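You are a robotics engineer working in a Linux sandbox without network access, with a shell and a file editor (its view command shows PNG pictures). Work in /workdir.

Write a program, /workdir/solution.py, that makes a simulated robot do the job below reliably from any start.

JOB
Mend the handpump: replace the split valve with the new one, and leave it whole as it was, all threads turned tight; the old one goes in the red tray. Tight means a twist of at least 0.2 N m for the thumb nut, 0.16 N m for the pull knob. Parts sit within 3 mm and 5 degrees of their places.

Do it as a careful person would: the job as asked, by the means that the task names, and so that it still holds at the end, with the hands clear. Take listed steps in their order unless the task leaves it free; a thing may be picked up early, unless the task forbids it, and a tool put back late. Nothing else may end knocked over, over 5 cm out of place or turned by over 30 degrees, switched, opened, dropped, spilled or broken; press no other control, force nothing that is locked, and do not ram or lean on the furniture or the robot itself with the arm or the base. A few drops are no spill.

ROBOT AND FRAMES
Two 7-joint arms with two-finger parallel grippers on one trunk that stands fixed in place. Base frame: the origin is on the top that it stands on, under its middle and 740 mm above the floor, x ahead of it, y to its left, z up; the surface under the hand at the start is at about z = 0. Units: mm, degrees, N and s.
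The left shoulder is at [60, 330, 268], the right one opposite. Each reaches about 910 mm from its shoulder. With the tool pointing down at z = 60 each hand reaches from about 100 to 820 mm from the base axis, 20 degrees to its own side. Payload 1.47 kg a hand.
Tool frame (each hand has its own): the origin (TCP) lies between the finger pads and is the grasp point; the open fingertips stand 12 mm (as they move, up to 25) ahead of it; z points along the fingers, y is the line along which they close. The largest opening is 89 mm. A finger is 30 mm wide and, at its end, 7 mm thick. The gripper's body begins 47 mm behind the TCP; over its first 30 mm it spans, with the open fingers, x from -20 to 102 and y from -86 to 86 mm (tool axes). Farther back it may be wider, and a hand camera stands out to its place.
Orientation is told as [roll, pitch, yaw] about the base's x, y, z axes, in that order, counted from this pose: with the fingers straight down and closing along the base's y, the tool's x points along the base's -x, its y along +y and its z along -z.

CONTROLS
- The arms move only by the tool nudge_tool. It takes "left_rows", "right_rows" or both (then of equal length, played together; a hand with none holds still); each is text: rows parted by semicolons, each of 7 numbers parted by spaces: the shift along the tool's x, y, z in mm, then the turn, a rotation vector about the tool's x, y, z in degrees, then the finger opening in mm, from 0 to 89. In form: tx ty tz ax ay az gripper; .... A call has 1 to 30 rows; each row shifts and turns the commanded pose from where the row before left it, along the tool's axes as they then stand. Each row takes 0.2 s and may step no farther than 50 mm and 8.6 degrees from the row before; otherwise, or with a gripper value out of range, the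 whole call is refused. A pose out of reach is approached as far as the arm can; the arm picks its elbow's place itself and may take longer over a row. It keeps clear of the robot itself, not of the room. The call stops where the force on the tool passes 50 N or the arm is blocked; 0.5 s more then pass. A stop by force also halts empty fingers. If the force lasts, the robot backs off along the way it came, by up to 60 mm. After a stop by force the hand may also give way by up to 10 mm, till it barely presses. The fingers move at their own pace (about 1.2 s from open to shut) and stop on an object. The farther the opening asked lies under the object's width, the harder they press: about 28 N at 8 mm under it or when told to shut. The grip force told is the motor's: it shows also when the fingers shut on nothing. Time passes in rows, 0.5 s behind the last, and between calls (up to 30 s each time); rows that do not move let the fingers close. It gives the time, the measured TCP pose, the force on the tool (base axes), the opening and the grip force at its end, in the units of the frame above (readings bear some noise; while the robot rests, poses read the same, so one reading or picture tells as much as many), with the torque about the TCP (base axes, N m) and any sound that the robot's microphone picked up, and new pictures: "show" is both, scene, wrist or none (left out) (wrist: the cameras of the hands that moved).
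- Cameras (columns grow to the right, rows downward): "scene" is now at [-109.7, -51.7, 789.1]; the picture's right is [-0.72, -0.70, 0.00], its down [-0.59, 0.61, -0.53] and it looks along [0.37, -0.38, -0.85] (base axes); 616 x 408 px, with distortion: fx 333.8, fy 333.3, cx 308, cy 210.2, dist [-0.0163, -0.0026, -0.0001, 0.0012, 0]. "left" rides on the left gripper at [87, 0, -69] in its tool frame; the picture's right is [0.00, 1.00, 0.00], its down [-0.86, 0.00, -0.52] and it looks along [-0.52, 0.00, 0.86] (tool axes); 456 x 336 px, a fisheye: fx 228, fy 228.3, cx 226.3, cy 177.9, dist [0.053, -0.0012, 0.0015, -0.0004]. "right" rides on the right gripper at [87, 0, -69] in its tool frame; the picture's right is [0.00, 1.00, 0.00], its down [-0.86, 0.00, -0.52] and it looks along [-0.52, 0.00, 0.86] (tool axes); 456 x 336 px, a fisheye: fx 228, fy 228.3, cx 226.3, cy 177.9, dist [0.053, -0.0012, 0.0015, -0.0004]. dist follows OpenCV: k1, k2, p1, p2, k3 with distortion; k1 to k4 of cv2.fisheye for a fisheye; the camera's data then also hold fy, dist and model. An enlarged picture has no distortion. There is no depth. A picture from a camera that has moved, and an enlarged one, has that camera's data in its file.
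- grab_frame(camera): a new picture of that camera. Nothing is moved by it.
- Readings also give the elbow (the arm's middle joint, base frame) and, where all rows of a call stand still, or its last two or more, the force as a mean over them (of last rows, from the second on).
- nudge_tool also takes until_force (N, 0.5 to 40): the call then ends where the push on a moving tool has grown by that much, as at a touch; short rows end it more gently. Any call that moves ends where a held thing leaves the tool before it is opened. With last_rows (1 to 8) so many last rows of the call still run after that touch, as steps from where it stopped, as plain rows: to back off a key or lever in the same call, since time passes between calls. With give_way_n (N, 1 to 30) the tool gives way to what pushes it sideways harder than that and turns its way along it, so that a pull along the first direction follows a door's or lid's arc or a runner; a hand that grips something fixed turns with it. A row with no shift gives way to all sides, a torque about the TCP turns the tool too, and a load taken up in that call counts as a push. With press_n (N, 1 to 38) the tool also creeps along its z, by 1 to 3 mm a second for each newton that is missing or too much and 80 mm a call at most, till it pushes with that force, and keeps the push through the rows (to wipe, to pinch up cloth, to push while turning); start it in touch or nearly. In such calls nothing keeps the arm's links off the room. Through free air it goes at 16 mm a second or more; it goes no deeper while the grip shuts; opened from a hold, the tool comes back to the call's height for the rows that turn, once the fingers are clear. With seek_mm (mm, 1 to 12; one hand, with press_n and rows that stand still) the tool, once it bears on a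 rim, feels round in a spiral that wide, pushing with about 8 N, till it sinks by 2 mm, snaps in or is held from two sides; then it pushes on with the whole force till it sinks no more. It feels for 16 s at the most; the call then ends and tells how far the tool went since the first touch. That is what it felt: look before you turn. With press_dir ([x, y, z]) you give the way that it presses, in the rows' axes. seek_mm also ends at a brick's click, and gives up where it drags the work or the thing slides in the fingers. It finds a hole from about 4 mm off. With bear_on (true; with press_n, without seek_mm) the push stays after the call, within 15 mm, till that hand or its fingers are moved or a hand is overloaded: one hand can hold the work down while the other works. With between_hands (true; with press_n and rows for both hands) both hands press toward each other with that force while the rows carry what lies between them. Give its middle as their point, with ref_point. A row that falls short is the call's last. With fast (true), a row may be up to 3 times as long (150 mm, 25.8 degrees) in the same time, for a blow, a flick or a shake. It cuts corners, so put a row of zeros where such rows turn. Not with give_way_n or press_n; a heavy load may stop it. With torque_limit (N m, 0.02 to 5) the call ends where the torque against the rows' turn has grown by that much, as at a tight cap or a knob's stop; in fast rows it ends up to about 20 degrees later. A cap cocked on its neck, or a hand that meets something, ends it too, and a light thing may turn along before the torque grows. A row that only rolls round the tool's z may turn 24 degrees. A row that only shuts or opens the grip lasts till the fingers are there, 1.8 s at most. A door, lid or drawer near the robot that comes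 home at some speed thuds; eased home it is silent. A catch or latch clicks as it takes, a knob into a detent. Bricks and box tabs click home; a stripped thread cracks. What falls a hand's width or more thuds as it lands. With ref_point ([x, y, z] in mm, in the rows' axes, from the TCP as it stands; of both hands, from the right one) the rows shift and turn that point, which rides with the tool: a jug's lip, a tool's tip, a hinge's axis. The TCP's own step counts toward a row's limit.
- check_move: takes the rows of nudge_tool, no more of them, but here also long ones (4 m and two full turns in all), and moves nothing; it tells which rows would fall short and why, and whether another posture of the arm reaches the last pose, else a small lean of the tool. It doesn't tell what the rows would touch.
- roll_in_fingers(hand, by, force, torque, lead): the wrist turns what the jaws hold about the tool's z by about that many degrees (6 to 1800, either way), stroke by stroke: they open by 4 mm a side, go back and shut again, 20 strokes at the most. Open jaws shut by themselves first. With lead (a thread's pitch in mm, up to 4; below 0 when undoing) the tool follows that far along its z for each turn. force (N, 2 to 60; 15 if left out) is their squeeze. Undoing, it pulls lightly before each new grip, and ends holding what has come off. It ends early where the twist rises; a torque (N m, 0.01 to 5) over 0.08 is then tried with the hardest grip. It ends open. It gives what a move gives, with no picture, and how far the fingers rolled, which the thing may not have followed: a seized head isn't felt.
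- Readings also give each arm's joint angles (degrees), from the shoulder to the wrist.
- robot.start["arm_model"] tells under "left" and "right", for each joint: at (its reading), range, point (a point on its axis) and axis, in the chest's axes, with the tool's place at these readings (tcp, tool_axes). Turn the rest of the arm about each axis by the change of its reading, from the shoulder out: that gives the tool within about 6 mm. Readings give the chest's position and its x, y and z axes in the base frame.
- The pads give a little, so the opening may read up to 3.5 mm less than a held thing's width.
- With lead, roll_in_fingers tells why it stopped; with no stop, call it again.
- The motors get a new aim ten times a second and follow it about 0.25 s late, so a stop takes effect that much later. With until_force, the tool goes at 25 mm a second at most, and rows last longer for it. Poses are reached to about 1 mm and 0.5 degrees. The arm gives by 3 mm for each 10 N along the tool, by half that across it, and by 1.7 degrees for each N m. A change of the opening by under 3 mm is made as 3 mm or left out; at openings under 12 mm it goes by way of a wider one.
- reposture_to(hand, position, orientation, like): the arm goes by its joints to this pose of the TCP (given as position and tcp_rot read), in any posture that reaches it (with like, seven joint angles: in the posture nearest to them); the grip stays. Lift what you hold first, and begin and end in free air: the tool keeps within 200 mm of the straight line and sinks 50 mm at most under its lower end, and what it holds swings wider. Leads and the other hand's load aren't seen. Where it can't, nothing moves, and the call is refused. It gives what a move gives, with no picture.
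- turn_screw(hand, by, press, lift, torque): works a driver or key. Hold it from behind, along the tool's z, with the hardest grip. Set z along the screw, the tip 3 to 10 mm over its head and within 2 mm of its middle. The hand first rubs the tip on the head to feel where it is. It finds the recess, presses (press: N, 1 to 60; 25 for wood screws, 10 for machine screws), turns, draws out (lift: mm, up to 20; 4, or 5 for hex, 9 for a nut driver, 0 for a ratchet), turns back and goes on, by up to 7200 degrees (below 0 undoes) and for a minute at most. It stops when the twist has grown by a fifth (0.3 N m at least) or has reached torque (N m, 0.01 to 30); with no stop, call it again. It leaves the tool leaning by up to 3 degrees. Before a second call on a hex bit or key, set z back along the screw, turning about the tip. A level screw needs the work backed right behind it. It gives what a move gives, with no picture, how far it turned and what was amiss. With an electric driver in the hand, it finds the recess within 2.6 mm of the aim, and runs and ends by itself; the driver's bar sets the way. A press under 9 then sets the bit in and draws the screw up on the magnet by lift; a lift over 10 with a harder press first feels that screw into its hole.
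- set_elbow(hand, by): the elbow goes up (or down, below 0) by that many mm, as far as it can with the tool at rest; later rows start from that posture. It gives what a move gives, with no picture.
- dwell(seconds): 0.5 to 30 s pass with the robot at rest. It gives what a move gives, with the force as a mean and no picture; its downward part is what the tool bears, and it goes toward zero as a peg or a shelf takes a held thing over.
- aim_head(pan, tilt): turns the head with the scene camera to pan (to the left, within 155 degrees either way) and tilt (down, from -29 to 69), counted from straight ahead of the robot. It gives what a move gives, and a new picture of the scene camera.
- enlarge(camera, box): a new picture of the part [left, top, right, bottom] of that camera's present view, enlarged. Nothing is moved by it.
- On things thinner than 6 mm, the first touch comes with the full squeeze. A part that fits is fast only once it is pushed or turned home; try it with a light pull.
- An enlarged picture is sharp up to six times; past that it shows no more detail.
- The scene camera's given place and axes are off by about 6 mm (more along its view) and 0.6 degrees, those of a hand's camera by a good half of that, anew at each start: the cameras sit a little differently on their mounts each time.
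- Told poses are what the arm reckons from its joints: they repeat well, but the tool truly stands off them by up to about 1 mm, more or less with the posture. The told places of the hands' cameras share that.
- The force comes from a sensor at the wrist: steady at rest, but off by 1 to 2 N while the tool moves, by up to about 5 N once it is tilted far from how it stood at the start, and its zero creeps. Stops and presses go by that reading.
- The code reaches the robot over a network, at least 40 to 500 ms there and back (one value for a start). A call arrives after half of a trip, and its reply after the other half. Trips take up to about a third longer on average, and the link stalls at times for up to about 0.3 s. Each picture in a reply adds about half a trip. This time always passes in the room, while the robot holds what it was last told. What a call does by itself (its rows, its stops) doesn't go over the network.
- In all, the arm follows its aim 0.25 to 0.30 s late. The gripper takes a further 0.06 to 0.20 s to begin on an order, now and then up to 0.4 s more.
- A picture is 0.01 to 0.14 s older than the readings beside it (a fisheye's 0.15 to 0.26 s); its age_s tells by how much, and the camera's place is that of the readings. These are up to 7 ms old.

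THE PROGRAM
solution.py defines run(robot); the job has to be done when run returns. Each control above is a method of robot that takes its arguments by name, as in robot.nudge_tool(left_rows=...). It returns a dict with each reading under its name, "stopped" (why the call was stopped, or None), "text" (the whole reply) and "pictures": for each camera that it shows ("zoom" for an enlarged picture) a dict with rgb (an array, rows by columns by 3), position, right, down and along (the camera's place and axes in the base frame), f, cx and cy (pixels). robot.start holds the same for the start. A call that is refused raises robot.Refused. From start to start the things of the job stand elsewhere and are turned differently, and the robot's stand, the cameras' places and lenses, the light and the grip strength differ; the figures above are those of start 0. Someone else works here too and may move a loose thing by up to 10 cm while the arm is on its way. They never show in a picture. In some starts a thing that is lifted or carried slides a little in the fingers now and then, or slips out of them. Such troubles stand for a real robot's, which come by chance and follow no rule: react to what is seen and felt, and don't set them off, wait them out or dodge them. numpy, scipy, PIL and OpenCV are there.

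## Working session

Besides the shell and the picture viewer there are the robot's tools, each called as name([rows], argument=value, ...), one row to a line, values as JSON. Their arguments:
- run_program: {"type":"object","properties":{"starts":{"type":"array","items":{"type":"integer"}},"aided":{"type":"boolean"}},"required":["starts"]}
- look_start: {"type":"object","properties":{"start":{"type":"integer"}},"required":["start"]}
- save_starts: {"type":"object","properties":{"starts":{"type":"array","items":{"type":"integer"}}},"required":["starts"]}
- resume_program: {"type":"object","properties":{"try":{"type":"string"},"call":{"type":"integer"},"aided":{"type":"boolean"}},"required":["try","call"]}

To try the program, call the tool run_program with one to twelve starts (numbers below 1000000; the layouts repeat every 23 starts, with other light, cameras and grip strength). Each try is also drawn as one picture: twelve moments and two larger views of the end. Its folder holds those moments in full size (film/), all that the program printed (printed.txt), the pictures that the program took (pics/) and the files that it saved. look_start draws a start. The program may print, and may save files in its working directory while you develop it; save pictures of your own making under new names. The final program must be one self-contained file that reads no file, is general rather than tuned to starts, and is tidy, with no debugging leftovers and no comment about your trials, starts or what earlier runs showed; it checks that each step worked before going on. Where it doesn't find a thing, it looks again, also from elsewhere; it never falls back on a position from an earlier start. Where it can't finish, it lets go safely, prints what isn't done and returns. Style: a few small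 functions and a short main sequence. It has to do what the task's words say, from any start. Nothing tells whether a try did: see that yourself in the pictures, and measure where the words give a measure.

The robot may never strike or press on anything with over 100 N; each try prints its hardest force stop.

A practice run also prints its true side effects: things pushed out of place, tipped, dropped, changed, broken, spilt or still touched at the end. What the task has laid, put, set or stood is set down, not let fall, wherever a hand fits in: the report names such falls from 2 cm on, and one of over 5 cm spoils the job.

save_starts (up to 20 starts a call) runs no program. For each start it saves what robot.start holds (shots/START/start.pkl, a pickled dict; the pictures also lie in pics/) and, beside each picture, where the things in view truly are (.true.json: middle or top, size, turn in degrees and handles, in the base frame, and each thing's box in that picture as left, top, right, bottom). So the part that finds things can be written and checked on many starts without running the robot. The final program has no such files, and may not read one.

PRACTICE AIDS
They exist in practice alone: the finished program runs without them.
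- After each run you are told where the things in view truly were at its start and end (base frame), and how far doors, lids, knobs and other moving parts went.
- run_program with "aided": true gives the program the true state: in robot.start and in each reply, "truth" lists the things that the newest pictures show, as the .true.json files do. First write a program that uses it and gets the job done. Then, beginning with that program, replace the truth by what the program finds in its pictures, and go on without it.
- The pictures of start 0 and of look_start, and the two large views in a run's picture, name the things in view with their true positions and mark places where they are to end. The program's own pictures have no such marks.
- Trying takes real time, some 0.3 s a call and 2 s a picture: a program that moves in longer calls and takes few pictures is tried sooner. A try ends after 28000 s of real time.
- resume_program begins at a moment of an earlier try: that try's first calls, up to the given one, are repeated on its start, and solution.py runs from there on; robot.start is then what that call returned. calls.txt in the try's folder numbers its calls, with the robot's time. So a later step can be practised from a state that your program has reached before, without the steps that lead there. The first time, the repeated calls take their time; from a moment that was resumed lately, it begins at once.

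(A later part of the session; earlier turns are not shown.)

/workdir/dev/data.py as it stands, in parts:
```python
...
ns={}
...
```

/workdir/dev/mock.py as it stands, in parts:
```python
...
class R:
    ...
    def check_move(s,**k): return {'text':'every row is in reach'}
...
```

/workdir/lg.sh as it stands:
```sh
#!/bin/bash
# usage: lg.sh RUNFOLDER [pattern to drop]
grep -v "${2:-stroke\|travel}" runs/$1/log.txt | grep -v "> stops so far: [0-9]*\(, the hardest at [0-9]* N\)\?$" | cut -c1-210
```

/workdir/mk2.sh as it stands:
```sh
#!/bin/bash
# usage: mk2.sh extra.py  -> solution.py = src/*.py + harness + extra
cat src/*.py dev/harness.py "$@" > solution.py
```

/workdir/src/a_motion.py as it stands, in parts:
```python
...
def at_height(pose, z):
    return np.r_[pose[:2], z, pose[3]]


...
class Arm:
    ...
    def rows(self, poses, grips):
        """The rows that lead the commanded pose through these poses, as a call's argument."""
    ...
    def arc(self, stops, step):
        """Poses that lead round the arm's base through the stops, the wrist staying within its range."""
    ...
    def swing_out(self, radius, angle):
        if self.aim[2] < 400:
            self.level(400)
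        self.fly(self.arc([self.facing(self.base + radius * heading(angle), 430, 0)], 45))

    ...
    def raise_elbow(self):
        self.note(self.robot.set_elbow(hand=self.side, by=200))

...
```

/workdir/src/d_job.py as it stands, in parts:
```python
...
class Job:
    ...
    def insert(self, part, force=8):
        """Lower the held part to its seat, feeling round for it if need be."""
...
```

```bash
cd /workdir && cat dev/data.py | head -60; cat dev/c15.py | head -60; cat dev/mock.py | head -80
```

```text
import glob,sys,os,re,pickle
import numpy as np,cv2
ns={}
def lib():
    src=''.join(open(f).read() for f in sorted(glob.glob('/workdir/src/*.py')))+open('/workdir/dev/harness.py').read()
    ns.clear(); exec(compile(src,'solution','exec'),ns); return ns
lib()
def survey(s):
    d=glob.glob(f'/workdir/runs/02[45]_start{s}')[0]
    T=ns['load_tape'](d+'/tape.pkl'); views=[];truth={}
    for n,k,r in T:
        if not isinstance(r,dict): continue
        for t in r.get('truth') or []:
            if 'centre' in t: truth[t['name']]=t
            else: truth.setdefault(t['name'],{**t,'centre':t['top']})
        for c,p in (r.get('pictures') or {}).items():
            p=dict(p,cam=k.get('camera',c),kind=c,reply=r)
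            for a in('position','right','down','along'): p[a]=np.array(p[a],float)
            views.append(p)
    return views,truth
def surveys(only=None):
    L=pickle.load(open('/workdir/dev/layouts.pkl','rb'))
    for s,V in sorted(pickle.load(open('/workdir/dev/surveys.pkl','rb')).items()):
        if only and s not in only: continue
        yield s,[dict(p,rgb=cv2.imdecode(np.frombuffer(p['rgb'],np.uint8),1)) for p in V],L[s%23]
from data import *
globals().update(ns)
import pickle,types
B=pickle.load(open('/workdir/dev/benches.pkl','rb'))
start=load_tape('/workdir/runs/027_start6/tape.pkl')[0][2]
ims=[]
for s in range(23):
    job=Job(types.SimpleNamespace(start=start)); b=job.bench=Bench.__new__(Bench); b.__dict__.update(B[s]); b.cells=plane(XS,YS,0); T=b.T
    for th,n in ((job.pump,'pull knob'),(job.tray,'red tray'),(job.new_valve,'new valve')): th.place=np.r_[T[n]['centre'][:2],0]; th.yaw=T[n]['yaw']
    job.pump.yaw=T['guide plate']['yaw']
    b.things=[job.pump,job.tray,job.new_valve]
    job.idle=max(job.arms,key=lambda arm:min(apart(t.place,arm.base) for t in b.things)); job.arm,=(a for a in job.arms if a is not job.idle)
    job.set_seats(np.r_[job.pump.place[:2],job.pump.yaw]); job.route=lambda *a:1
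    for p in (*job.nuts,job.head,job.barrel,job.old_valve,job.new_valve): job.check_grips(p)
    for p in (*job.nuts,job.head,job.barrel,job.old_valve): p.place=p.seat.copy(); b.things.append(p)
    C=b.colours; im=np.clip(np.exp(np.dstack([C[...,1]-.4,0*C[...,0],C[...,0]+.35])+C[...,2:])*90,0,255); im[~b.top]*=.3; im[b.to_tall==0]=(0,155,0); im=np.ascontiguousarray(im.astype(np.uint8))
    out=[]; job.kept_free.place=np.r_[job.berth(job.head)[:2],0]; b.things.append(job.kept_free)
    for p in (*job.nuts,job.head,job.barrel):
        job.held=p; job.arm.pose=p.poses(p.seat,[job.pump.yaw+p.grips[0]])[0]
        q=job.berth(p)
        out.append((round(float(b.room(q[None],job.arm.base,p,[job.kept_free])[0])),round(float(b.at(b.to_edge,q[None])[0])),round(float(apart(q,job.idle.base))),round(float(apart(q,job.arm.base)))))
        p.place=np.r_[q[:2],0]; cv2.circle(im,(int((q[1]-YS[0])/4),int((q[0]-XS[0])/4)),int(p.radius/4),(255,255,255),1)
    job.held=None
    later=[]
    for p,pl,yaws in ((job.old_valve,job.old_valve.seat,job.pump.yaw+np.array(job.old_valve.grips[:1])),(job.old_valve,job.tray.place+(0,0,4),np.arange(0,360,20)),(job.new_valve,job.new_valve.place,job.new_valve.yaw+np.array(job.new_valve.grips)),(job.new_valve,job.new_valve.seat,job.pump.yaw+np.array(job.new_valve.grips))):
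        ps=p.poses(pl,yaws); skip=[t for t in b.things if apart(t.place,pl)<t.radius]
        r=b.room(ps,job.arm.base,None,skip); later.append(round(float(r[np.argmax(job.rate(ps))])) if len(later)<3 else round(float(r.min())))
    print(s,job.arm.side,out,later)
    ims.append(cv2.putText(np.ascontiguousarray(im[::-1,::-1]),str(s),(3,24),0,.9,(255,255,255),2))
ims.append(ims[0]*0)
cv2.imwrite('../view/a.png',np.vstack([np.hstack(ims[i:i+4]) for i in range(0,24,4)]))
from data import *
globals().update(ns)
import pickle,types
B=pickle.load(open('/workdir/dev/benches.pkl','rb'))
start=load_tape('/workdir/runs/027_start6/tape.pkl')[0][2]
class R:
    Refused=KeyError
    def __init__(s): s.start=start; s.r={k:v for k,v in start.items() if k not in('pictures','truth')}; s.r.update(stopped=None,text=''); s.nz={}; s.on={}; s.n=0
    def check_move(s,**k): return {'text':'every row is in reach'}
    def set_elbow(s,**k): return dict(s.r)
    reposture_to=set_elbow
    def nudge_tool(s,right_rows=None,left_rows=None,**o):
        s.n+=1
        r=s.r; r['stopped']=None; p=np.array(r['right_position'],float); A=tool_axes(*r['right_tcp_rot']); held=job.held
        for row in right_rows.split(';'):
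            v=np.array(row.split(),float); assert np.linalg.norm(v[:3])<=50 and np.linalg.norm(v[3:6])<=24,row
            p=p+A@v[:3]; A=A@Rotation.from_rotvec(v[3:6],degrees=True).as_matrix()
            near=[n for n in job.nuts if apart(p,n.seat)<5]; floor=-99
            if held: floor=held.hold+(held.seat[2] if apart(p,held.seat)<8 else 0)
            elif near and abs(v[6]-14)<.1: floor=s.nz.get(near[0].name,147)+41.5
            r['right_width']=v[6]+10 if any(abs(v[6]-(q.width-10))<.01 for q in(*job.nuts,job.head,job.barrel,job.new_valve)) else v[6]
            if near and not held and r['right_width']==24.5: s.nz[near[0].name]=float(np.clip(s.nz.get(near[0].name,147)-v[5]/360*1.25,147,154.5))
            r['right_ft_torque']=[0,0,.35*(held is job.head or bool(near) and s.nz.get(near[0].name)==147)]
            if o.get('torque_limit') and r['right_ft_torque'][2]: r['stopped']='torque'
            if p[2]<floor:
                p[2]=floor
                if o: r['stopped']='touch'; break
        r['right_position']=p; r['right_tcp_rot']=Rotation.from_matrix(A@np.diag([-1.,1,-1])).as_euler('xyz',degrees=True)
        r['right_contact_force']=[0,0,-9*(held is job.head and p[2]>held.hold+5+43*(apart(p,held.seat)<8))]
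        return dict(r)
robot=R(); job=Job(robot)
def survey():
    s=6; b=job.bench=Bench.__new__(Bench); b.__dict__.update(B[s]); b.cells=plane(XS,YS,0); T=b.T
    for th,n in ((job.pump,'pull knob'),(job.tray,'red tray'),(job.new_valve,'new valve')): th.place=np.r_[T[n]['centre'][:2],0]; th.yaw=T[n]['yaw']
    job.pump.yaw=45; b.things=[job.pump,job.tray,job.new_valve]; job.idle,job.arm=job.arms
    job.set_seats(np.r_[job.pump.place[:2],job.pump.yaw])
    for p in (*job.nuts,job.head,job.barrel,job.old_valve,job.new_valve): job.check_grips(p)
    for p in (*job.nuts,job.head,job.barrel,job.old_valve): p.place=p.seat.copy(); p.yaw=45; p.untouched=True; b.things.append(p)
    job.kept_free.place=np.r_[job.berth(job.head)[:2],0]; b.things.append(job.kept_free)
job.survey=survey; job.locate=lambda *a:0; job.finds=lambda *a:1; job.close_up=lambda *a:0
ns['ear_holes']=lambda v,g,z:g+(1,2,.3); ns['Job']=lambda r:job
run(robot); print(robot.n,robot.nz)
```

```bash
cd /workdir && ./lg.sh 039_start81 'stroke\|hardest press of base, trunk or arm so far: [0-9]* N$\|rings 4' | awk '$1>640 && $1<782' | cut -c1-200 | head -70
```

```text
 640.1 #316  travel [ 118.2 -190.8  260.   247.3] J [ 76. -72.  -5. 158.  -5.  94.   8.]
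 640.1 #317 patch tray [ 118.3 -190.3    0. ] 75 []
 650.1 #326  tuck [119. -55. -10. 144.  -8.  90.  31.]
 659.2 #327  travel [  12.  -122.7  105.   263. ] J [115. -48. -16. 176. -15.  52.  31.]
 659.2 #329    rings 3 12 [  12.9 -122.6] [0.81 0.1 ] 0.81
 659.2 #329 locate new valve [  12.9 -122.6    0. ]
 674.0 #336  tuck [130. -61. -21. 159. -18.  80. -20.]
 681.3 #337  travel [  12.9 -122.6   65.   -37. ] J [126. -41. -34. 178. -33.  43. -19.]
 686.6 #340 !! take the fingers missed the new valve
 705.7 #351  tuck [118. -58. -11. 160. -10.  78.  31.]
 711.3 #352  travel [  12.9 -122.6  105.   262.8] J [115. -48. -16. 176. -15.  52.  30.]
 711.3 #354    rings 3 12 [   1.8 -126.8] [-11.1  -4.3] 0.04
 711.3 #354 not seen new valve [  12.9 -122.6    0. ]
 716.0 #357  travel [  12.9 -122.6  340.   282.8] J [126. -55. -13. 139. -10.  95.  15.]
 716.0 #359    rings 3 150 [  -8.5 -177.4] [-21.4 -54.8] 0.73
 719.7 #363  tuck [144. -65. -13. 142. -12. 102.  22.]
 730.0 #364  travel [  -8.5 -177.4  105.   294.2] J [139. -75. -34. 181. -35.  74.  25.]
 730.0 #366    rings 3 12 [  -8.1 -177.8] [ 0.4  -0.46] 0.8
 730.0 #366 locate new valve [  -8.1 -177.8    0. ]
 734.0 #370  tuck [146. -74. -41. 179. -41.  75.   1.]
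 736.5 #371  travel [ -15.1 -172.7   65.   -36. ] J [155. -81. -65. 181. -65.  81.  12.]
 740.4 #373    > the right forearm leant on something, up to 46 N / hardest press of base, trunk or arm so far: 44 N / stopped in row 8 (right hand): the arm was blocked (forearm on something outside)
 742.7 #374    > the right forearm leant on something, up to 44 N / hardest press of base, trunk or arm so far: 44 N / stopped in row 5 (right hand): the arm was blocked (forearm on something outside)
 744.0 #375    > the right forearm leant on something, up to 49 N / hardest press of base, trunk or arm so far: 47 N / stopped in row 4 (right hand): the arm was blocked (forearm on something outside)
 745.1 #376    > the right forearm leant on something, up to 64 N / hardest press of base, trunk or arm so far: 61 N / stopped in row 3 (right hand): the arm was blocked (forearm on something outside)
 747.1 #377    > the right forearm leant on something, up to 56 N / hardest press of base, trunk or arm so far: 61 N / stopped in row 3 (right hand): the arm was blocked (forearm on something outside)
 749.7 #378    > the right forearm leant on something, up to 47 N / hardest press of base, trunk or arm so far: 61 N / stopped in row 6 (right hand): the arm was blocked (forearm on something outside)
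 752.1 #379    > the right forearm leant on something, up to 44 N / hardest press of base, trunk or arm so far: 61 N / stopped in row 5 (right hand): the arm was blocked (forearm on something outside)
 754.4 #380    > the right forearm leant on something, up to 48 N / hardest press of base, trunk or arm so far: 61 N / stopped in row 5 (right hand): the arm was blocked (forearm on something outside)
 755.5 #381    > the right forearm leant on something, up to 17 N / hardest press of base, trunk or arm so far: 61 N / stopped in row 3 (right hand): the arm was blocked (forearm on something outside)
 756.5 #382    > the right forearm leant on something, up to 49 N / hardest press of base, trunk or arm so far: 61 N / stopped in row 3 (right hand): the arm was blocked (forearm on something outside)
 757.9 #383    > the right forearm leant on something, up to 55 N / hardest press of base, trunk or arm so far: 61 N / stopped in row 4 (right hand): the arm was blocked (forearm on something outside)
 759.2 #384    > the right forearm leant on something, up to 71 N / hardest press of base, trunk or arm so far: 69 N / stopped in row 4 (right hand): the arm was blocked (forearm on something outside)
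 761.2 #385    > the right forearm leant on something, up to 52 N / hardest press of base, trunk or arm so far: 69 N / stopped in row 3 (right hand): the arm was blocked (forearm on something outside)
 763.1 #386    > the right forearm leant on something, up to 49 N / hardest press of base, trunk or arm so far: 69 N / stopped in row 7 (right hand): the arm was blocked (forearm on something outside)
 765.2 #387    > the right forearm leant on something, up to 65 N / hardest press of base, trunk or arm so far: 69 N / stopped in row 4 (right hand): the arm was blocked (forearm on something outside)
 766.9 #388    > the right forearm leant on something, up to 47 N / hardest press of base, trunk or arm so far: 69 N / stopped in row 5 (right hand): the arm was blocked (forearm on something outside)
 768.8 #389    > the right forearm leant on something, up to 51 N / hardest press of base, trunk or arm so far: 69 N / stopped in row 3 (right hand): the arm was blocked (forearm on something outside)
 771.1 #390    > the right forearm leant on something, up to 46 N / hardest press of base, trunk or arm so far: 69 N / stopped in row 4 (right hand): the arm was blocked (forearm on something outside)
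 773.3 #391    > the right forearm leant on something, up to 47 N / hardest press of base, trunk or arm so far: 69 N / stopped in row 4 (right hand): the arm was blocked (forearm on something outside)
 774.7 #392    > the right forearm leant on something, up to 50 N / hardest press of base, trunk or arm so far: 69 N / stopped in row 4 (right hand): the arm was blocked (forearm on something outside)
 780.8 #395 took new valve [ -15.  -173.4   50.6  -36.2] w 15.6 shift 8.8 F [ 0.7  0.4 -1. ]
```

```bash
cd /workdir && python3 - <<'E' 2>&1 | head -60
import sys; sys.path.insert(0,'dev')
from data import *
T=ns['load_tape']('runs/039_start81/tape.pkl')
np.set_printoptions(suppress=True,precision=1,linewidth=200)
m=T[0][2]['arm_model']['right']
for k,v in m.items(): print(k,v)
for i in range(345,372):
    n,k,r=T[i]
    if isinstance(r,dict) and 'right_position' in r: print(i,n[:6],r['right_position'],r['right_tcp_rot'],r['right_joint angles'],r['right_elbow'],(r['stopped'] or '')[:60])
E
```

```text
at [70.17, -29.38, -27.18, 102.21, -13.3, 104.12, -137.41]
range [[-175.0, 175.0], [-116.0, 118.0], [-175.0, 175.0], [-3.0, 181.0], [-175.0, 175.0], [-95.0, 178.0], [-175.0, 175.0]]
point [[60.0, -330.0, 0.0], [60.0, -330.0, 0.0], [11.2, -465.2, 255.4], [47.6, -435.1, 278.3], [290.3, -235.0, 434.4], [290.3, -235.0, 434.4], [345.9, -183.4, 337.2]]
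axis [[0.0, 0.0, 1.0], [-0.9407, 0.3392, 0.0], [-0.1664, -0.4615, 0.8714], [-0.7018, 0.6763, 0.2241], [0.7122, 0.6588, 0.2422], [-0.6792, 0.7339, 0.0009], [-0.0019, -0.0006, -1.0]]
slides [False, False, False, False, False, False, False]
tcp [345.6, -183.5, 187.5]
tool_axes [[-1.0, -0.0033, 0.0019], [-0.0033, 1.0, -0.0006], [-0.0019, -0.0006, -1.0]]
350 nudge_ [390.1, -330.0, 224.5] [0.0, 0.0, -155.0] [70.6, -54.7, -54.7, 140.0, -42.3, 82.1, 13.7] [26.9, -553.1, 461.9] 
351 nudge_ [13.1, -123.6, 224.5] [0.2, 0.3, -96.9] [117.7, -57.9, -11.2, 159.5, -10.0, 77.9, 30.7] [172.0, -521.0, 467.1] 
352 nudge_ [13.0, -123.4, 104.8] [-0.3, 0.0, -97.1] [115.0, -48.5, -16.2, 175.7, -15.0, 52.5, 30.4] [152.1, -492.8, 500.1] 
357 nudge_ [13.0, -122.7, 340.0] [-0.2, 0.0, -77.2] [126.1, -54.6, -12.6, 138.6, -10.1, 95.2, 14.9] [192.0, -492.2, 480.0] 
362 nudge_ [-8.3, -178.1, 339.8] [0.0, -0.1, -65.9] [130.6, -62.7, -7.3, 142.0, -6.6, 100.6, 12.0] [219.1, -504.9, 449.0] 
363 repost [-8.3, -178.1, 339.9] [0.1, -0.1, -66.0] [143.9, -64.7, -12.7, 141.6, -11.8, 102.5, 21.8] [263.0, -464.1, 439.1] 
364 nudge_ [-8.6, -178.2, 106.3] [0.0, -0.1, -66.0] [138.9, -74.8, -34.5, 181.0, -34.7, 74.0, 25.4] [283.9, -486.0, 387.1] 
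368 nudge_ [-8.6, -178.0, 106.5] [0.1, 0.0, -65.9] [138.9, -74.7, -34.4, 181.0, -34.6, 74.0, 25.4] [283.9, -486.0, 387.1] 
370 nudge_ [-15.4, -172.8, 106.1] [-0.2, 0.1, -36.0] [145.9, -74.3, -40.9, 179.2, -40.6, 74.8, 1.4] [303.9, -454.0, 386.2] 
371 nudge_ [-15.0, -172.8, 65.0] [-0.2, 0.0, -36.1] [155.1, -81.3, -65.2, 180.9, -65.2, 80.8, 12.1] [340.1, -407.0, 334.1] 
```

```bash
cd /workdir && for d in runs/0[23]*; do if [ -f $d/log.txt ]; then n=$(grep -c "left the tool\|slipped" $d/log.txt); if [ "$n" != 0 ]; then echo "== $d $(head -c 400 $d/printed.txt | tr '\n' '|')"; fi; fi; done | cut -c1-420 | head -40; grep -h "locate.*tilt" runs/*/log.txt | awk '$NF>20' | cut -c1-160 | head
```

```text
== runs/026_start0 take off the first nut: the arm was stopped: stopped in row 4 (right hand): the held thing left the tool; the commanded pose is now the measured one|lift off the head: the arm was stopped: out of reach|lift off the head: the arm cannot reach the place|lift off the head: the arm cannot reach the place|lift off the head: the arm cannot reach the place|let go and clear the hand: the arm was stopped: 
== runs/027_start0 take off the first nut: the first thumb nut has slipped out|put in the new valve: the new valve does not go to its seat|put back the head: the head catches on the rods|The pump is mended.|sim 1776 real 2480 calls 805|
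== runs/028_start25 take off the second nut: the arm was stopped: stopped in row 13 (right hand): the held thing left the tool; the commanded pose is now the measured one|lift off the head: the arm was stopped: stopped in row 11 (right hand): the held thing left the tool; the commanded pose is now the measured one|put the split valve in the tray: the arm was stopped: stopped in row 6 (right hand): the held thing left
== runs/028_start26 lift out the barrel: the arm was stopped: stopped in row 6 (right hand): the held thing left the tool; the commanded pose is now the measured one|lift out the barrel: the barrel is not seen|lift out the barrel: the barrel is not seen|lift out the barrel: the barrel is not seen|Not done: lift out the barrel; put the split valve in the tray; put in the new valve; put back the barrel; put back the he
== runs/028_start43 take off the second nut: the arm was stopped: stopped in row 12 (left hand): the held thing left the tool; the commanded pose is now the measured one|put the split valve in the tray: the split valve does not touch down|put the split valve in the tray: the split valve does not touch down|put the split valve in the tray: the split valve does not touch down|put the split valve in the tray: the split 
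== runs/037_start43 take off the first nut: the arm was stopped: stopped in row 15 (left hand): the held thing left the tool; the commanded pose is now the measured one|put the split valve in the tray: the arm was stopped: stopped in row 5 (left hand): the held thing left the tool; the commanded pose is now the measured one|The pump is mended.|sim 1714 real 1711 calls 795|
== runs/039_start71 take off the first nut: the arm was stopped: stopped in row 6 (right hand): the held thing left the tool; the commanded pose is now the measured one|take off the first nut: the arm was stopped: stopped in row 6 (right hand): the held thing left the tool; the commanded pose is now the measured one|take off the first nut: the first thumb nut is not seen|take off the second nut: the arm was stopped: 
== runs/039_start82 take off the second nut: the arm was stopped: stopped in row 12 (left hand): the held thing left the tool; the commanded pose is now the measured one|The pump is mended.|sim 1636 real 1763 calls 783|
== runs/039_start88 lift out the barrel: the arm was stopped: stopped in row 19 (right hand): the held thing left the tool; the commanded pose is now the measured one|lift out the barrel: there is no room for the fallen barrel|lift out the barrel: there is no room for the fallen barrel|lift out the barrel: there is no room for the fallen barrel|lift out the barrel: there is no room for the fallen barrel|lift out the 
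== runs/039_start91 take off the second nut: the arm was stopped: stopped in row 5 (left hand): the held thing left the tool; the commanded pose is now the measured one|take off the second nut: the second thumb nut is not seen|take off the second nut: the second thumb nut is not seen|take off the second nut: the second thumb nut is not seen|take off the second nut: the second thumb nut is not seen|take off the second
 844.0 #142 locate barrel [ 647.5 -226.6    0. ] err [-0.53 -0.62] yaw -45 46.0 tilt 180
1041.0 #259 locate barrel [ 648. -228.    0.] err [-0.96 -1.04] yaw -45 -104.0 tilt 180
```

```bash
cd /workdir && ./lg.sh 039_start91 'stroke\|hardest press of base, trunk or arm so far: [0-9]* N$\|rings 4' | cut -c1-200 | head -60; cat dev/x1.py | head -40
```

```text
  39.6 #25 rest right [  60.6 -690.2  430.7   89.7]
  52.4 #29  travel [121.2 -31.6 270.   -0.4] J [  75.  -21.    5.  131.    2.   70. -101.]
  56.6 #34  travel [121.2 -31.6 270.   99.6] J [ 60. -23.  18. 131.   7.  71.  -7.]
  61.9 #40  travel [121.2 -31.6 270.  199.6] J [ 56. -23.  21. 131.   9.  71.  92.]
  61.9 #60 pump left [119.  -29.5   0. ] 90.5 mount [ 0.8  1.9  2.9 -0.2 -0.2 -0.1] [[0], [0], [90, -90], [33, -33]]
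  76.5 #65  travel [226.3  36.4 105.   79.5] J [ 70. -14. -10. 154.  -4.  40. -37.]
  76.5 #67    rings 3 12 [223.4  47. ] [-2.8 10.6] 0.78
  76.5 #67 locate new valve [223.4  47.    0. ]
  89.4 #75  travel [118.5  22.4 203.5  90.5] J [ 74. -30.   4. 149.   2.  61. -13.]
  96.4 #79   feel 183.5 3 True 188.0 F [-0.3  0.2  0.3]
 100.7 #82  gauge first thumb nut 0.0 188.0
 234.0 #137   feel 192.2 5 False 192.1 F [-0.4 -0.1 -0.9]
 235.9 #138 took first thumb nut [119.7  22.  208.  130.2] w 24.8 shift 0.48 F [-0.2 -0.2 -0.8]
 248.7 #142  travel [288. -68.  46. 120.] J [ 59.  16.   1. 131.  -1.  34.   1.]
 253.2 #144   feel 19.0 4 True 31.9 F [-0.1  0.2  0.2]
 253.2 #144 let go first thumb nut [288.3 -68.5  31.9 119.7] dz 0.9 w 24.8 F [-0.1  0.2  0.2] phi 0
 269.6 #153  travel [119.4 -81.5 203.5  90.5] J [ 66.  -9.  15. 130.   3.  58. -10.]
 276.7 #157   feel 183.5 3 True 187.9 F [-0.5 -0.1  0. ]
 280.9 #160  gauge second thumb nut -0.0 187.9
 419.4 #217   feel 192.5 5 False 193.0 F [-0.5  0.  -0.9]
 421.2 #218 took second thumb nut [119.2 -81.9 208.  130.4] w 23.6 shift -0.46 F [-0.7 -0.1 -1. ]
 422.8 #221    > heard: thud / stopped in row 5 (left hand): the held thing left the tool; the commanded pose is now the measured one
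 422.8 #221 !! travel the arm was stopped: stopped in row 5 (left hand): the held thing left the tool; the commanded pose is now the measured one
 433.1 #227  travel [120.  -81.9 255.5  90.5] J [ 64. -12.  17. 124.   4.  67. -11.]
 433.1 #229    rings 2 12 [120.  -92.2] [ -0.  -10.2] 0.36
 433.1 #229 not seen second thumb nut [119.5 -82.  154.5]
 435.3 #232  travel [119.5 -82.  340.   98.2] J [ 62. -13.  17. 112.   4.  81.  -3.]
 435.3 #234    rings 2 150 [149.8 -98.7] [ 30.3 -16.7] 0.62
 441.6 #238  travel [149.8 -98.7 251.  101.8] J [ 60.  -7.  18. 121.   2.  66.  -2.]
 441.6 #240    rings 2 12 [150.1 -98.4] [0.27 0.23] 0.48
 441.6 #240 not seen second thumb nut [149.8 -98.7   0. ]
 446.6 #243  travel [119.5 -82.  340.  198.2] J [ 55. -13.  24. 111.   5.  81.  95.]
 446.6 #245    rings 2 150 [149.1  39.6] [ 29.6 121.6] 0.6
 457.2 #249  travel [149.1  39.6 201.   87.1] J [ 72. -32.   1. 150.   0.  62. -20.]
 457.2 #251    rings 2 12 [149.9  38.6] [ 0.73 -0.96] 0.41
 457.2 #251 not seen second thumb nut [149.1  39.6   0. ]
 462.4 #254  travel [119.5 -82.  340.   -1.8] J [ 90. -12.  -7. 111.  -2.  81. -98.]
 462.4 #256    rings 2 150 [ 87.4 -98.4] [-32.1 -16.4] 0.6
 471.7 #264  travel [ 87.4 -98.4 251.  113.7] J [ 82.  -9.   4. 122.   0.  66.  20.]
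 471.7 #266    rings 2 12 [ 88.2 -99.7] [ 0.83 -1.31] 0.45
 471.7 #266 not seen second thumb nut [ 87.4 -98.4   0. ]
 471.7 #266 !! take the second thumb nut is not seen
 481.3 #272  travel [120.  -81.9 255.5  90.5] J [ 80. -11.   2. 124.   0.  67.  -8.]
 481.3 #274    rings 2 12 [119.8 -92.1] [ -0.1 -10.2] 0.38
 481.3 #274 not seen second thumb nut [119.5 -82.  154.5]
 483.5 #277  travel [119.5 -82.  340.   98.2] J [ 82. -12.  -0. 111.  -0.  81.   0.]
 483.5 #279    rings 2 150 [  88.8 -100.3] [-30.7 -18.3] 0.62
 490.2 #287  travel [  88.8 -100.3  251.   113.8] J [ 81.  -8.   5. 122.   1.  66.  19.]
 490.2 #289    rings 2 12 [ 88.  -99.4] [-0.78  0.92] 0.45
 490.2 #289 not seen second thumb nut [  88.8 -100.3    0. ]
 494.8 #292  travel [119.5 -82.  340.  198.2] J [ 74. -12.   7. 111.   2.  81.  98.]
 494.8 #294    rings 2 150 [150.4 -97.4] [ 30.9 -15.4] 0.61
 503.3 #298  travel [150.4 -97.4 251.  101.9] J [ 75.  -7.   3. 121.   0.  66.  -0.]
 503.3 #300    rings 2 12 [149.8 -98.2] [-0.6  -0.85] 0.48
 503.3 #300 not seen second thumb nut [150.4 -97.4   0. ]
 508.3 #303  travel [119.5 -82.  340.   -1.8] J [ 87. -12.  -4. 112.  -1.  80. -99.]
 508.3 #305    rings 2 150 [86.9 38.4] [-32.6 120.4] 0.37
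 518.8 #309  travel [ 86.9  38.4 201.   95.3] J [ 75. -35.   9. 152.   6.  62.  -5.]
 518.8 #311    rings 2 12 [88.1 39.1] [1.16 0.72] 0.43
 518.8 #311 not seen second thumb nut [86.9 38.4  0. ]
def run(robot):
    job=Job(robot); L,R=job.arms
    R.swing_out(420,-15); R.swing_out(360,-90); R.raise_elbow()
    L.swing_out(420,-50); L.raise_elbow()
    def ask(arm,pose):
        way=arm.arc([at_height(pose,360)],35)
        t=robot.check_move(**arm.rows([*way[:-1:len(way)//25+1],way[-1],pose],[33]*40))['text']
        if 'every row' in t: return 'ok'
        return ('P' if 'another posture' in t else '-')+('o' if 'other arm' in t else 'b' if 'body' in t else 'j')+t.split('short by ')[1].split('.')[0]
    for ang in (-90,-45,0):
        R.swing_out(540,ang); R.raise_elbow(); print('R',ang,np.round(R.joints))
        for tag,p,yaws in (('axis',(64,-177,59),(78,12,192,-102)),('near',(27,-214,178),(5,25,45,65,85,185,205,225,245,265)),('far',(101,-140,178),(5,45,85)),('knob',(64,-177,208),(135,-45)),('top',(64,-177,350),(135,-45))):
            print(' ',tag,[(y,ask(L,np.r_[p,y].astype(float))) for y in yaws])
```

```bash
cd /workdir && for d in 027_start0 028_start25 028_start26 028_start43 037_start43 039_start71 039_start82 039_start88; do echo "=== $d"; ./lg.sh $d 'stroke\|hardest press of base, trunk or arm so far: [0-9]* N$\|rings\|travel \[' | grep -B2 -A5 "> .*left the tool\|slipped" | grep -v '!! travel\|feel' | cut -c1-150 | head -36; done | head -150
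```

```text
=== 027_start0
 280.0 #139 took first thumb nut [ 213.7 -241.4  208.9  174.4] w 25.2 shift 0.96 F [ 0.   0.1 -0.6]
 290.6 #143    > heard: thud / stopped in row 14 (right hand): the held thing left the tool; the commanded pose is now the measured one
 300.1 #146 let go first thumb nut [ 492.7 -247.2   41.2  180. ] dz 10.2 w 14.4 F [0.1 0.5 0.1] phi -11
 308.9 #154 locate first thumb nut [ 491.8 -249.     0. ] err [-0.23 -0.98] yaw -45 9.0 tilt 0
 327.6 #165 took first thumb nut [ 491.7 -248.7   46.2  134.7] w 24.8 shift 0.39 F [-0.1  0.3 -0.4]
--
 751.4 #335 locate new valve [ 250.8 -476.5    0. ] err [-0.23 -0.51] yaw -101 -101.0 tilt 0
 765.9 #343 took new valve [ 250.6 -476.3   50.2  111.7] w 15.6 shift -0.28 F [ 0.   0.2 -0.5]
 776.3 #346    > stopped in row 11 (right hand): the held thing left the tool; the commanded pose is now the measured one
 792.0 #351    > the right tool went since the first touch: [2.8, -2.9, 0.1] / stops so far: 1 / stopped in row 3 (right hand): the arm was blocked (h
 792.0 #351  SEEK [ 179.5 -207.2   67.9  167.9]
 807.5 #361 locate new valve [ 176.4 -205.9   24. ] err [-0.64  0.08] yaw -12 -12.0 tilt 0
 832.1 #372 took new valve [ 176.2 -204.6   74.1  -78.1] w 15.6 shift 0.17 F [ 0.3  0.3 -0.5]
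=== 028_start25
 448.3 #222 took second thumb nut [180.   82.  208.6 -49.5] w 25.2 shift 0.27 F [ 0.   0.2 -0.7]
 451.7 #225    > heard: thud / stopped in row 13 (right hand): the held thing left the tool; the commanded pose is now the measured one
 486.4 #245 locate second thumb nut [268.9 -51.1   0. ] err [-0.1  -1.14] yaw -90 -139.0 tilt 0
 504.1 #257 took second thumb nut [268.3 -51.   45.6 -89.6] w 25.2 shift 0.55 F [ 0.2  0.  -0.7]
 518.7 #263 let go second thumb nut [ 275.7 -223.6   31.1 -150. ] dz 0.1 w 25.2 F [0.1 0.  0.5] phi 4
 525.1 #267 felt [179.9  30.2   0. ] -90.0 [0.04 0.79 0.  ]
 548.3 #282   bears -0.36
 550.9 #283    > stopped in row 11 (right hand): the held thing left the tool; the commanded pose is now the measured one
 550.9 #283 !! take the arm was stopped: stopped in row 11 (right hand): the held thing left the tool; the commanded pose is now the measured one
 561.2 #292 locate head [179.4  31.   43. ] err [-0.57  0.97] yaw -90 -90.0 tilt 0
 576.1 #301   bears -0.4
 584.9 #304   bears 8.6
 584.9 #304 took head [ 179.7   30.   350.4 -179.9] w 39.2 shift -0.34 F [ 0.2  0.1 -8.6]
--
 648.3 #333 let go barrel [ 360.4 -247.7   75.9 -149.8] dz -0.1 w 52.2 F [ 0.2  0.1 -3.1] phi 15
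 676.8 #348    > stopped in row 6 (right hand): the held thing left the tool; the commanded pose is now the measured one
 676.8 #348 !! take the arm was stopped: stopped in row 6 (right hand): the held thing left the tool; the commanded pose is now the measured one
 688.5 #357 locate split valve [180.   29.1  24. ] err [-1.01 -0.92] yaw -90 -91.0 tilt 0
 705.3 #365 took split valve [ 179.7   30.2   74.  -122.9] w 15.5 shift 0.11 F [ 0.2 -0.1 -1.4]
 709.8 #369 tray [ 110.2 -169.5    0. ] 170
--
 869.0 #457 locate new valve [ 491.9 -235.4    0. ] err [-0.1   0.59] yaw -142 -142.0 tilt 0
 883.8 #469 took new valve [ 492.1 -235.8   50.6 -175. ] w 15.5 shift 0.07 F [-0.3  0.3 -0.5]
 885.8 #471    > stopped in row 7 (right hand): the held thing left the tool; the commanded pose is now the measured one
 898.7 #480 locate new valve [ 490.3 -236.7    0. ] err [-0.65  0.29] yaw -144 -143.0 tilt 0
 911.6 #489 took new valve [ 490.2 -236.6   49.3 -177.3] w 15.9 shift 0.33 F [-0.3 -0.1 -1.2]
 922.4 #492    > stopped in row 14 (right hand): the held thing left the tool; the commanded pose is now the measured one
=== 028_start26
 571.0 #258 let go head [ 299.9 -103.4  166.2  -44.9] dz 1.2 w 39.5 F [ 0.2  0.2 -8.4] phi 92
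 599.5 #271 took barrel [ 134.7  -34.6  119.9 -102.3] w 52.1 shift 0.63 F [ 0.2  0.1 -2.8]
 601.9 #274    > stopped in row 6 (right hand): the held thing left the tool; the commanded pose is now the measured one
 673.6 #316 !! locate the barrel is not seen
 673.6 #316 !! take the barrel is not seen
 744.5 #358 !! locate the barrel is not seen
 744.5 #358 !! take the barrel is not seen
=== 028_start43
 505.6 #224 took second thumb nut [119.3 -82.8 208.2 130.3] w 25.2 shift 0.53 F [ 0.3 -0.1 -0.6]
 509.7 #227    > heard: thud / stopped in row 12 (left hand): the held thing left the tool; the commanded pose is now the measured one
 547.6 #247 locate second thumb nut [ 256.5 -105.5    0. ] err [0.47 0.45] yaw 90 76.0 tilt 0
 566.1 #257 took second thumb nut [ 256.  -105.5   46.3   90. ] w 24.5 shift 0.25 F [ 0.3 -0.4 -0.4]
 579.6 #263 let go second thumb nut [ 300.  -103.9   31.4  119.9] dz 0.4 w 23.5 F [ 0.1 -0.1 -0.1] phi 1
=== 037_start43
 292.9 #144 took first thumb nut [119.5  21.5 207.7 130.2] w 25.2 shift 0.16 F [ 0.6 -0.3 -0.9]
 303.1 #148    > heard: thud / stopped in row 15 (left hand): the held thing left the tool; the commanded pose is now the measured one
 316.2 #157 locate first thumb nut [276.4  88.6   0. ] err [0.45 0.59] yaw 90 155.0 tilt 0
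 333.4 #166 took first thumb nut [276.3  88.4  46.6  90.3] w 23.5 shift 0.29 F [ 0.4  0.  -0.6]
--
 669.6 #302 let go barrel [ 275.8 -187.8   76.6  119.9] dz 0.6 w 52.0 F [ 0.  -0.3 -1.7] phi 7
 702.6 #318 took split valve [119.4 -30.2  74.  122.8] w 15.5 shift -0.15 F [ 0.  -0.2 -0.6]
 705.4 #321    > stopped in row 5 (left hand): the held thing left the tool; the commanded pose is now the measured one
 705.4 #321 !! locate the arm was stopped: stopped in row 5 (left hand): the held thing left the tool; the commanded pose is now the measured one
 718.0 #329 locate split valve [119.9 -29.9  24. ] err [-0.14  0.13] yaw 90 85.0 tilt 0
 741.3 #340 took split valve [119.7 -30.2  74.6 122.8] w 16.0 shift -0.24 F [-0.1  0.1 -0.6]
 746.5 #344 patch tray [126.5 138.1   0. ] 140 [([126.0, 138.0, 12.0], -41.0, 0)]
=== 039_start71
 255.2 #141 took first thumb nut [180.1 -21.8 207.8 -50.2] w 25.2 shift 0.09 F [ 0.4 -0.1 -0.1]
 257.1 #144    > stopped in row 6 (right hand): the held thing left the tool; the commanded pose is now the measured one
 267.9 #152 locate first thumb nut [179.2 -21.9 154.5]
 280.6 #160  gauge first thumb nut 7.3 188.0
 290.9 #165 took first thumb nut [180.1 -21.6 207.2 -49.9] w 24.8 shift 0.25 F [0.  0.1 0. ]
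 292.8 #168    > stopped in row 6 (right hand): the held thing left the tool; the commanded pose is now the measured one
 303.3 #176 not seen first thumb nut [191.1 -21.4   0. ]
 315.4 #187 not seen first thumb nut [210.8  98.5   0. ]
 331.6 #198 not seen first thumb nut [147.8  98.1   0. ]
 348.7 #209 not seen first thumb nut [211.4 -39.3   0. ]
--
 563.7 #313 took second thumb nut [179.9  82.2 207.8 -49.9] w 25.2 shift -0.76 F [ 0.2 -0.4 -0.3]
 568.1 #316    > heard: thud / stopped in row 19 (right hand): the held thing left the tool; the commanded pose is now the measured one
 583.9 #325 not seen second thumb nut [417.2 -41.5   0. ]
 602.1 #336 locate second thumb nut [399.5 -25.2   0. ]
 617.8 #348 took second thumb nut [399.1 -24.7  46.3 140.4] w 24.8 shift -0.11 F [ 0.2 -0.4 -0.3]
=== 039_start82
 494.7 #226 took second thumb nut [120.3 -82.9 208.2 129.8] w 25.2 shift 0.43 F [ 0.8 -0.8 -0.7]
 503.4 #230    > heard: thud / stopped in row 12 (left hand): the held thing left the tool; the commanded pose is now the measured one
 517.5 #239 locate second thumb nut [276.3  28.4   0. ]
 539.0 #251 took second thumb nut [275.7  28.4  46.5  89.8] w 23.7 shift 0.05 F [ 0.7 -0.8 -0.9]
=== 039_start88
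 518.0 #269  tuck [ 96. -53.  -5. 151.  -4.  82.  16.]
 531.6 #275 took barrel [  63.5 -106.   120.2 -102.2] w 52.1 shift -0.03 F [-0.2 -0.2 -3. ]
 536.1 #278    > heard: thud / stopped in row 19 (right hand): the held thing left the tool; the commanded pose is now the measured one
 549.3 #287 not seen barrel [263.1 137.    0. ]
 563.2 #298 not seen barrel [205.6  46.7   0. ]
 581.2 #309 not seen barrel [186.7  36.9   0. ]
 599.8 #320 not seen barrel [211.5  26.    0. ]
```

```bash
cd /workdir && cp -r src dev/src_039 && cat > dev/x4.py <<'E'
def _run(robot):
    job=Job(robot); L,R=job.arms
    R.swing_out(420,-15); L.swing_out(420,-20); L.swing_out(360,90); L.raise_elbow()
    R.swing_out(330,60); R.raise_elbow(); print(np.round(R.joints))
    seen=set()
    def ask(arm,pose):
        way=arm.arc([at_height(pose,360)],35)
        t=robot.check_move(**arm.rows([*way[:-1:len(way)//25+1],way[-1],pose],[33]*40))['text']
        if 'every row' in t: return 'ok'
        if len(seen)<3 and t[-60:] not in seen: seen.add(t[-60:]); print(t[:400])
        return ('P' if 'another posture' in t else '-')+('o' if 'other arm' in t else 'b' if 'body' in t else 'j')+t.split('short by ')[1].split('.')[0]
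    for R.pitch in (0,-5,-10,-15,-20,-30):
        print('pitch',R.pitch)
        for tag,p,yaws in (('axis',(64,-177,59),(258,192)),('barrel',(64,-177,104),(258,192)),('near',(27,-214,178),(185,205,225,245,265,285,305,325,345)),('far',(101,-140,178),(185,225,265)),('knob',(64,-177,208),(315,135)),('top',(64,-177,350),(315,135))):
            print(' ',tag,*[f'{y}:{ask(R,np.r_[p,y].astype(float))}' for y in yaws])
    R.pitch=0
    for t in robot.start['truth']: print(t['name'],t.get('centre',t.get('top')),t.get('yaw'))
E
./mk2.sh dev/log.py dev/x4.py
```

```text
(no output)
```

run_program(starts=[17], aided=true)

```text
start 17: the program ran to its end; ended at 29 s after 127 calls; force stops 0; side effects: none; picture: runs/040_start17/film.png
truly, at the start (base frame, mm): new valve middle [180.0, -224.0, 10.0], turned -152.0 degrees; pump barrel middle [64.0, -177.0, 62.0], turned 45.0 degrees; spout head middle [79.0, -192.0, 111.0], turned 45.0 degrees; red gasket middle [64.0, -177.0, 136.0], turned 45.0 degrees; guide plate middle [64.0, -177.0, 151.0], turned 45.0 degrees; thumb nut middle [27.0, -214.0, 155.0], turned 45.0 degrees; thumb nut middle [100.0, -140.0, 155.0], turned 45.0 degrees; pull knob middle [64.0, -177.0, 197.0], turned 45.0 degrees; red tray top [185.0, -52.0, 4.0], turned 148.0 degrees; red tray middle [185.0, -52.0, 12.0], turned 148.0 degrees
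truly, at the end (base frame, mm): new valve middle [180.0, -224.0, 10.0], turned -152.0 degrees; pump barrel middle [64.0, -177.0, 62.0], turned 45.0 degrees; spout head middle [79.0, -192.0, 111.0], turned 45.0 degrees; red gasket middle [64.0, -177.0, 136.0], turned 45.0 degrees; guide plate middle [64.0, -177.0, 151.0], turned 45.0 degrees; thumb nut middle [27.0, -214.0, 155.0], turned 45.0 degrees; thumb nut middle [100.0, -140.0, 155.0], turned 45.0 degrees; pull knob middle [64.0, -177.0, 197.0], turned 45.0 degrees; red tray top [185.0, -52.0, 4.0], turned 148.0 degrees; red tray middle [185.0, -52.0, 12.0], turned 148.0 degrees
[ 20. -29.  27. 107.  13.  99. -14.]
pitch 0
right hand would fall short: row 11 (row 11: joint 2, 4 at its end (1 is at the shoulder); short by 21.0 mm and 0.0 degrees; another posture of the arm reaches the last pose)
  axis 258:Pj21 192:Pb74
  barrel 258:ok 192:Pb21
right hand would fall short: row 13 (row 13: the arm would meet the robot's body; short by 114.0 mm and 0.0 degrees; no clear posture reaches the last pose from here; it does with the tool turned by [-30.0, -3.0, 0.0] degrees about the base axes)
right hand would fall short: row 13 (row 13: the arm would meet the robot's body; short by 112.0 mm and 0.0 degrees; no clear posture reaches the last pose from here)
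  near 185:-b114 205:-b112 225:-b75 245:ok 265:ok 285:-b30 305:ok 325:-b34 345:-b67
  far 185:ok 225:ok 265:ok
  knob 315:ok 135:ok
  top 315:ok 135:ok
pitch -5
  axis 258:ok 192:Pb63
  barrel 258:ok 192:Pb20
  near 185:-b109 205:-b111 225:-b68 245:ok 265:ok 285:ok 305:ok 325:ok 345:-b55
  far 185:ok 225:ok 265:ok
  knob 315:ok 135:ok
  top 315:ok 135:ok
pitch -10
  axis 258:ok 192:ok
  barrel 258:ok 192:ok
  near 185:-b112 205:-b109 225:-b63 245:ok 265:ok 285:ok 305:ok 325:ok 345:Pb54
  far 185:ok 225:ok 265:ok
  knob 315:ok 135:ok
  top 315:ok 135:ok
pitch -15
  axis 258:ok 192:ok
  barrel 258:ok 192:ok
  near 185:-b114 205:-b109 225:ok 245:ok 265:ok 285:ok 305:ok 325:ok 345:Pb41
  far 185:ok 225:ok 265:ok
  knob 315:ok 135:ok
  top 315:ok 135:ok
pitch -20
  axis 258:ok 192:ok
  barrel 258:ok 192:ok
  near 185:-b114 205:-b111 225:ok 245:ok 265:ok 285:ok 305:ok 325:ok 345:Pb33
  far 185:ok 225:ok 265:ok
  knob 315:ok 135:ok
  top 315:ok 135:ok
pitch -30
  axis 258:ok 192:ok
  barrel 258:ok 192:ok
  near 185:-b114 205:-b111 225:Pb26 245:ok 265:ok 285:ok 305:ok 325:ok 345:Pb30
  far 185:ok 225:ok 265:ok
  knob 315:ok 135:-b38
  top 315:ok 135:ok
new valve [180.0, -224.0, 10.0] -152.0
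pump barrel [64.0, -177.0, 62.0] 45.0
spout head [79.0, -192.0, 111.0] 45.0
red gasket [64.0, -177.0, 136.0] 45.0
guide plate [64.0, -177.0, 151.0] 45.0
thumb nut [27.0, -214.0, 155.0] 45.0
thumb nut [100.0, -140.0, 155.0] 45.0
pull knob [64.0, -177.0, 197.0] 45.0
red tray [185.0, -52.0, 4.0] 148.0
red tray [185.0, -52.0, 12.0] 148.0
sim 22 real 37 calls 128
```

```bash
cd /workdir && ./lg.sh 039_start88 'stroke\|hardest press of base, trunk or arm so far: [0-9]* N$\|rings\|feel' | cut -c1-170 | head -64 | grep -v "travel \[" ; cd dev && python3 c15.py 2>&1 | head -30
```

```text
  41.5 #24 rest left [ 61.3 690.4 429.7 -90.1]
  69.6 #61 pump right [  64.1 -106.     0. ] 44.9 mount [ 1.6  3.3 -4.9 -0.2  0.1  0.1] [[180], [180], [-90, 90], [-147, 147, -33]]
  84.3 #68 locate new valve [187.5  14.2   0. ]
 108.5 #84  gauge first thumb nut 0.0 187.7
 244.9 #142 took first thumb nut [100.9 -69.1 207.9 -95. ] w 25.3 shift -0.34 F [ 0.1 -0.4 -1. ]
 262.9 #148 let go first thumb nut [ 275.9   51.9   32.  -179.9] dz 1.0 w 25.3 F [ 0.1 -0.7 -0.3] phi -60
 293.1 #167  gauge second thumb nut 0.0 188.0
 431.2 #225 took second thumb nut [  26.9 -142.8  208.4  -94.9] w 25.3 shift 0.35 F [ 0.3 -0.4 -0.8]
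 451.2 #232 let go second thumb nut [334.9 113.2  32.  -90.1] dz 1.0 w 25.3 F [-0.1 -0.6 -0.2] phi 32
 457.6 #236 felt [  63.6 -106.1    0. ] 45.0 [-0.46 -0.07  0.  ]
 478.0 #249   bears 0.28
 486.5 #252   bears 8.9
 486.5 #252 took head [  64.  -106.5  350.7  -45.3] w 39.1 shift 0.06 F [ 0.1 -0.6 -8.9]
 504.5 #260 let go head [ 251.4 -163.2  166.1  -44.7] dz 1.1 w 39.1 F [ 0.  -0.4 -8.6] phi 94
 518.0 #269  tuck [ 96. -53.  -5. 151.  -4.  82.  16.]
 531.6 #275 took barrel [  63.5 -106.   120.2 -102.2] w 52.1 shift -0.03 F [-0.2 -0.2 -3. ]
 536.1 #278    > heard: thud / stopped in row 19 (right hand): the held thing left the tool; the commanded pose is now the measured one
 536.1 #278 !! travel the arm was stopped: stopped in row 19 (right hand): the held thing left the tool; the commanded pose is now the measured one
 549.3 #287 not seen barrel [263.1 137.    0. ]
 563.2 #298 not seen barrel [205.6  46.7   0. ]
 581.2 #309 not seen barrel [186.7  36.9   0. ]
 599.8 #320 not seen barrel [211.5  26.    0. ]
 604.4 #328 patch fallen barrel [276.7 120.4   0. ] 175 []
 611.0 #334 not seen barrel [276.7 120.4   0. ]
 624.6 #342 !! take there is no room for the fallen barrel
 627.1 #344 let go fallen barrel [277.  120.3  39.5 175. ] dz 0.0 w 51.1 F [ 0.   0.2 -0.1] phi -69
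0 right [(41, 79, 925, 341), (24, 74, 668, 268), (39, 107, 712, 442), (36, 110, 758, 585)] [56, 42, 31, 56]
1 right [(38, 80, 840, 415), (37, 122, 884, 498), (39, 122, 785, 507), (44, 88, 937, 483)] [30, 48, 27, 17]
2 right [(37, 89, 484, 381), (38, 120, 528, 452), (52, 174, 621, 349), (38, 119, 581, 528)] [60, 42, -7, 60]
3 right [(32, 79, 494, 449), (22, 68, 387, 601), (46, 79, 517, 314), (33, 61, 275, 605)] [38, 50, 38, 38]
4 right [(35, 75, 875, 273), (36, 76, 867, 484), (36, 119, 768, 497), (48, 77, 962, 468)] [34, 49, 30, 34]
5 right [(38, 89, 705, 326), (36, 116, 691, 407), (36, 79, 672, 516), (38, 150, 767, 408)] [69, 72, 37, 69]
6 right [(41, 71, 354, 538), (32, 76, 491, 389), (46, 76, 530, 254), (33, 75, 277, 551)] [41, 39, 40, 31]
7 right [(41, 105, 691, 367), (40, 167, 719, 454), (39, 119, 664, 537), (53, 71, 859, 248)] [42, 57, 39, 42]
8 right [(36, 79, 968, 463), (40, 88, 981, 400), (42, 124, 774, 457), (37, 81, 850, 603)] [33, 51, 35, 31]
9 right [(38, 82, 701, 365), (39, 151, 703, 445), (36, 120, 664, 537), (38, 130, 777, 445)] [38, 46, 47, 33]
10 right [(35, 80, 848, 302), (38, 82, 937, 349), (39, 116, 731, 399), (39, 144, 845, 540)] [31, 42, 55, 31]
11 right [(39, 85, 371, 604), (35, 51, 528, 603), (46, 76, 502, 338), (15, 96, 515, 220)] [36, 50, 36, 31]
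12 right [(36, 107, 512, 305), (40, 113, 472, 406), (45, 136, 637, 250), (39, 184, 561, 382)] [91, 38, 24, 89]
13 left [(32, 82, 595, 253), (30, 64, 448, 384), (45, 76, 338, 485), (14, 60, 649, 260)] [36, 33, 38, 36]
14 right [(54, 84, 932, 420), (34, 88, 981, 419), (36, 105, 829, 413), (35, 86, 909, 555)] [31, 25, 42, 23]
15 right [(38, 80, 503, 262), (21, 79, 378, 342), (70, 62, 498, 534), (25, 52, 568, 242)] [83, 59, 27, 75]
16 right [(45, 124, 824, 457), (37, 100, 873, 541), (41, 108, 807, 344), (39, 80, 962, 468)] [31, 59, 31, 31]
17 right [(34, 85, 572, 252), (42, 90, 360, 445), (48, 85, 535, 385), (33, 67, 417, 476)] [56, 41, -7, 55]
18 left [(32, 81, 487, 324), (40, 60, 302, 555), (44, 60, 390, 441), (31, 95, 253, 515)] [38, 33, 31, 38]
19 right [(35, 79, 352, 439), (34, 82, 352, 521), (46, 76, 530, 254), (33, 116, 282, 509)] [41, 52, 41, 31]
20 left [(37, 92, 466, 341), (38, 80, 330, 496), (47, 80, 600, 264), (37, 80, 279, 571)] [47, 43, -25, 47]
21 right [(37, 88, 498, 355), (44, 105, 520, 443), (36, 118, 621, 349), (33, 91, 444, 432)] [69, 41, 40, 69]
22 left [(34, 87, 551, 277), (38, 64, 418, 412), (45, 76, 314, 517), (29, 82, 618, 244)] [37, 45, -11, 37]
```

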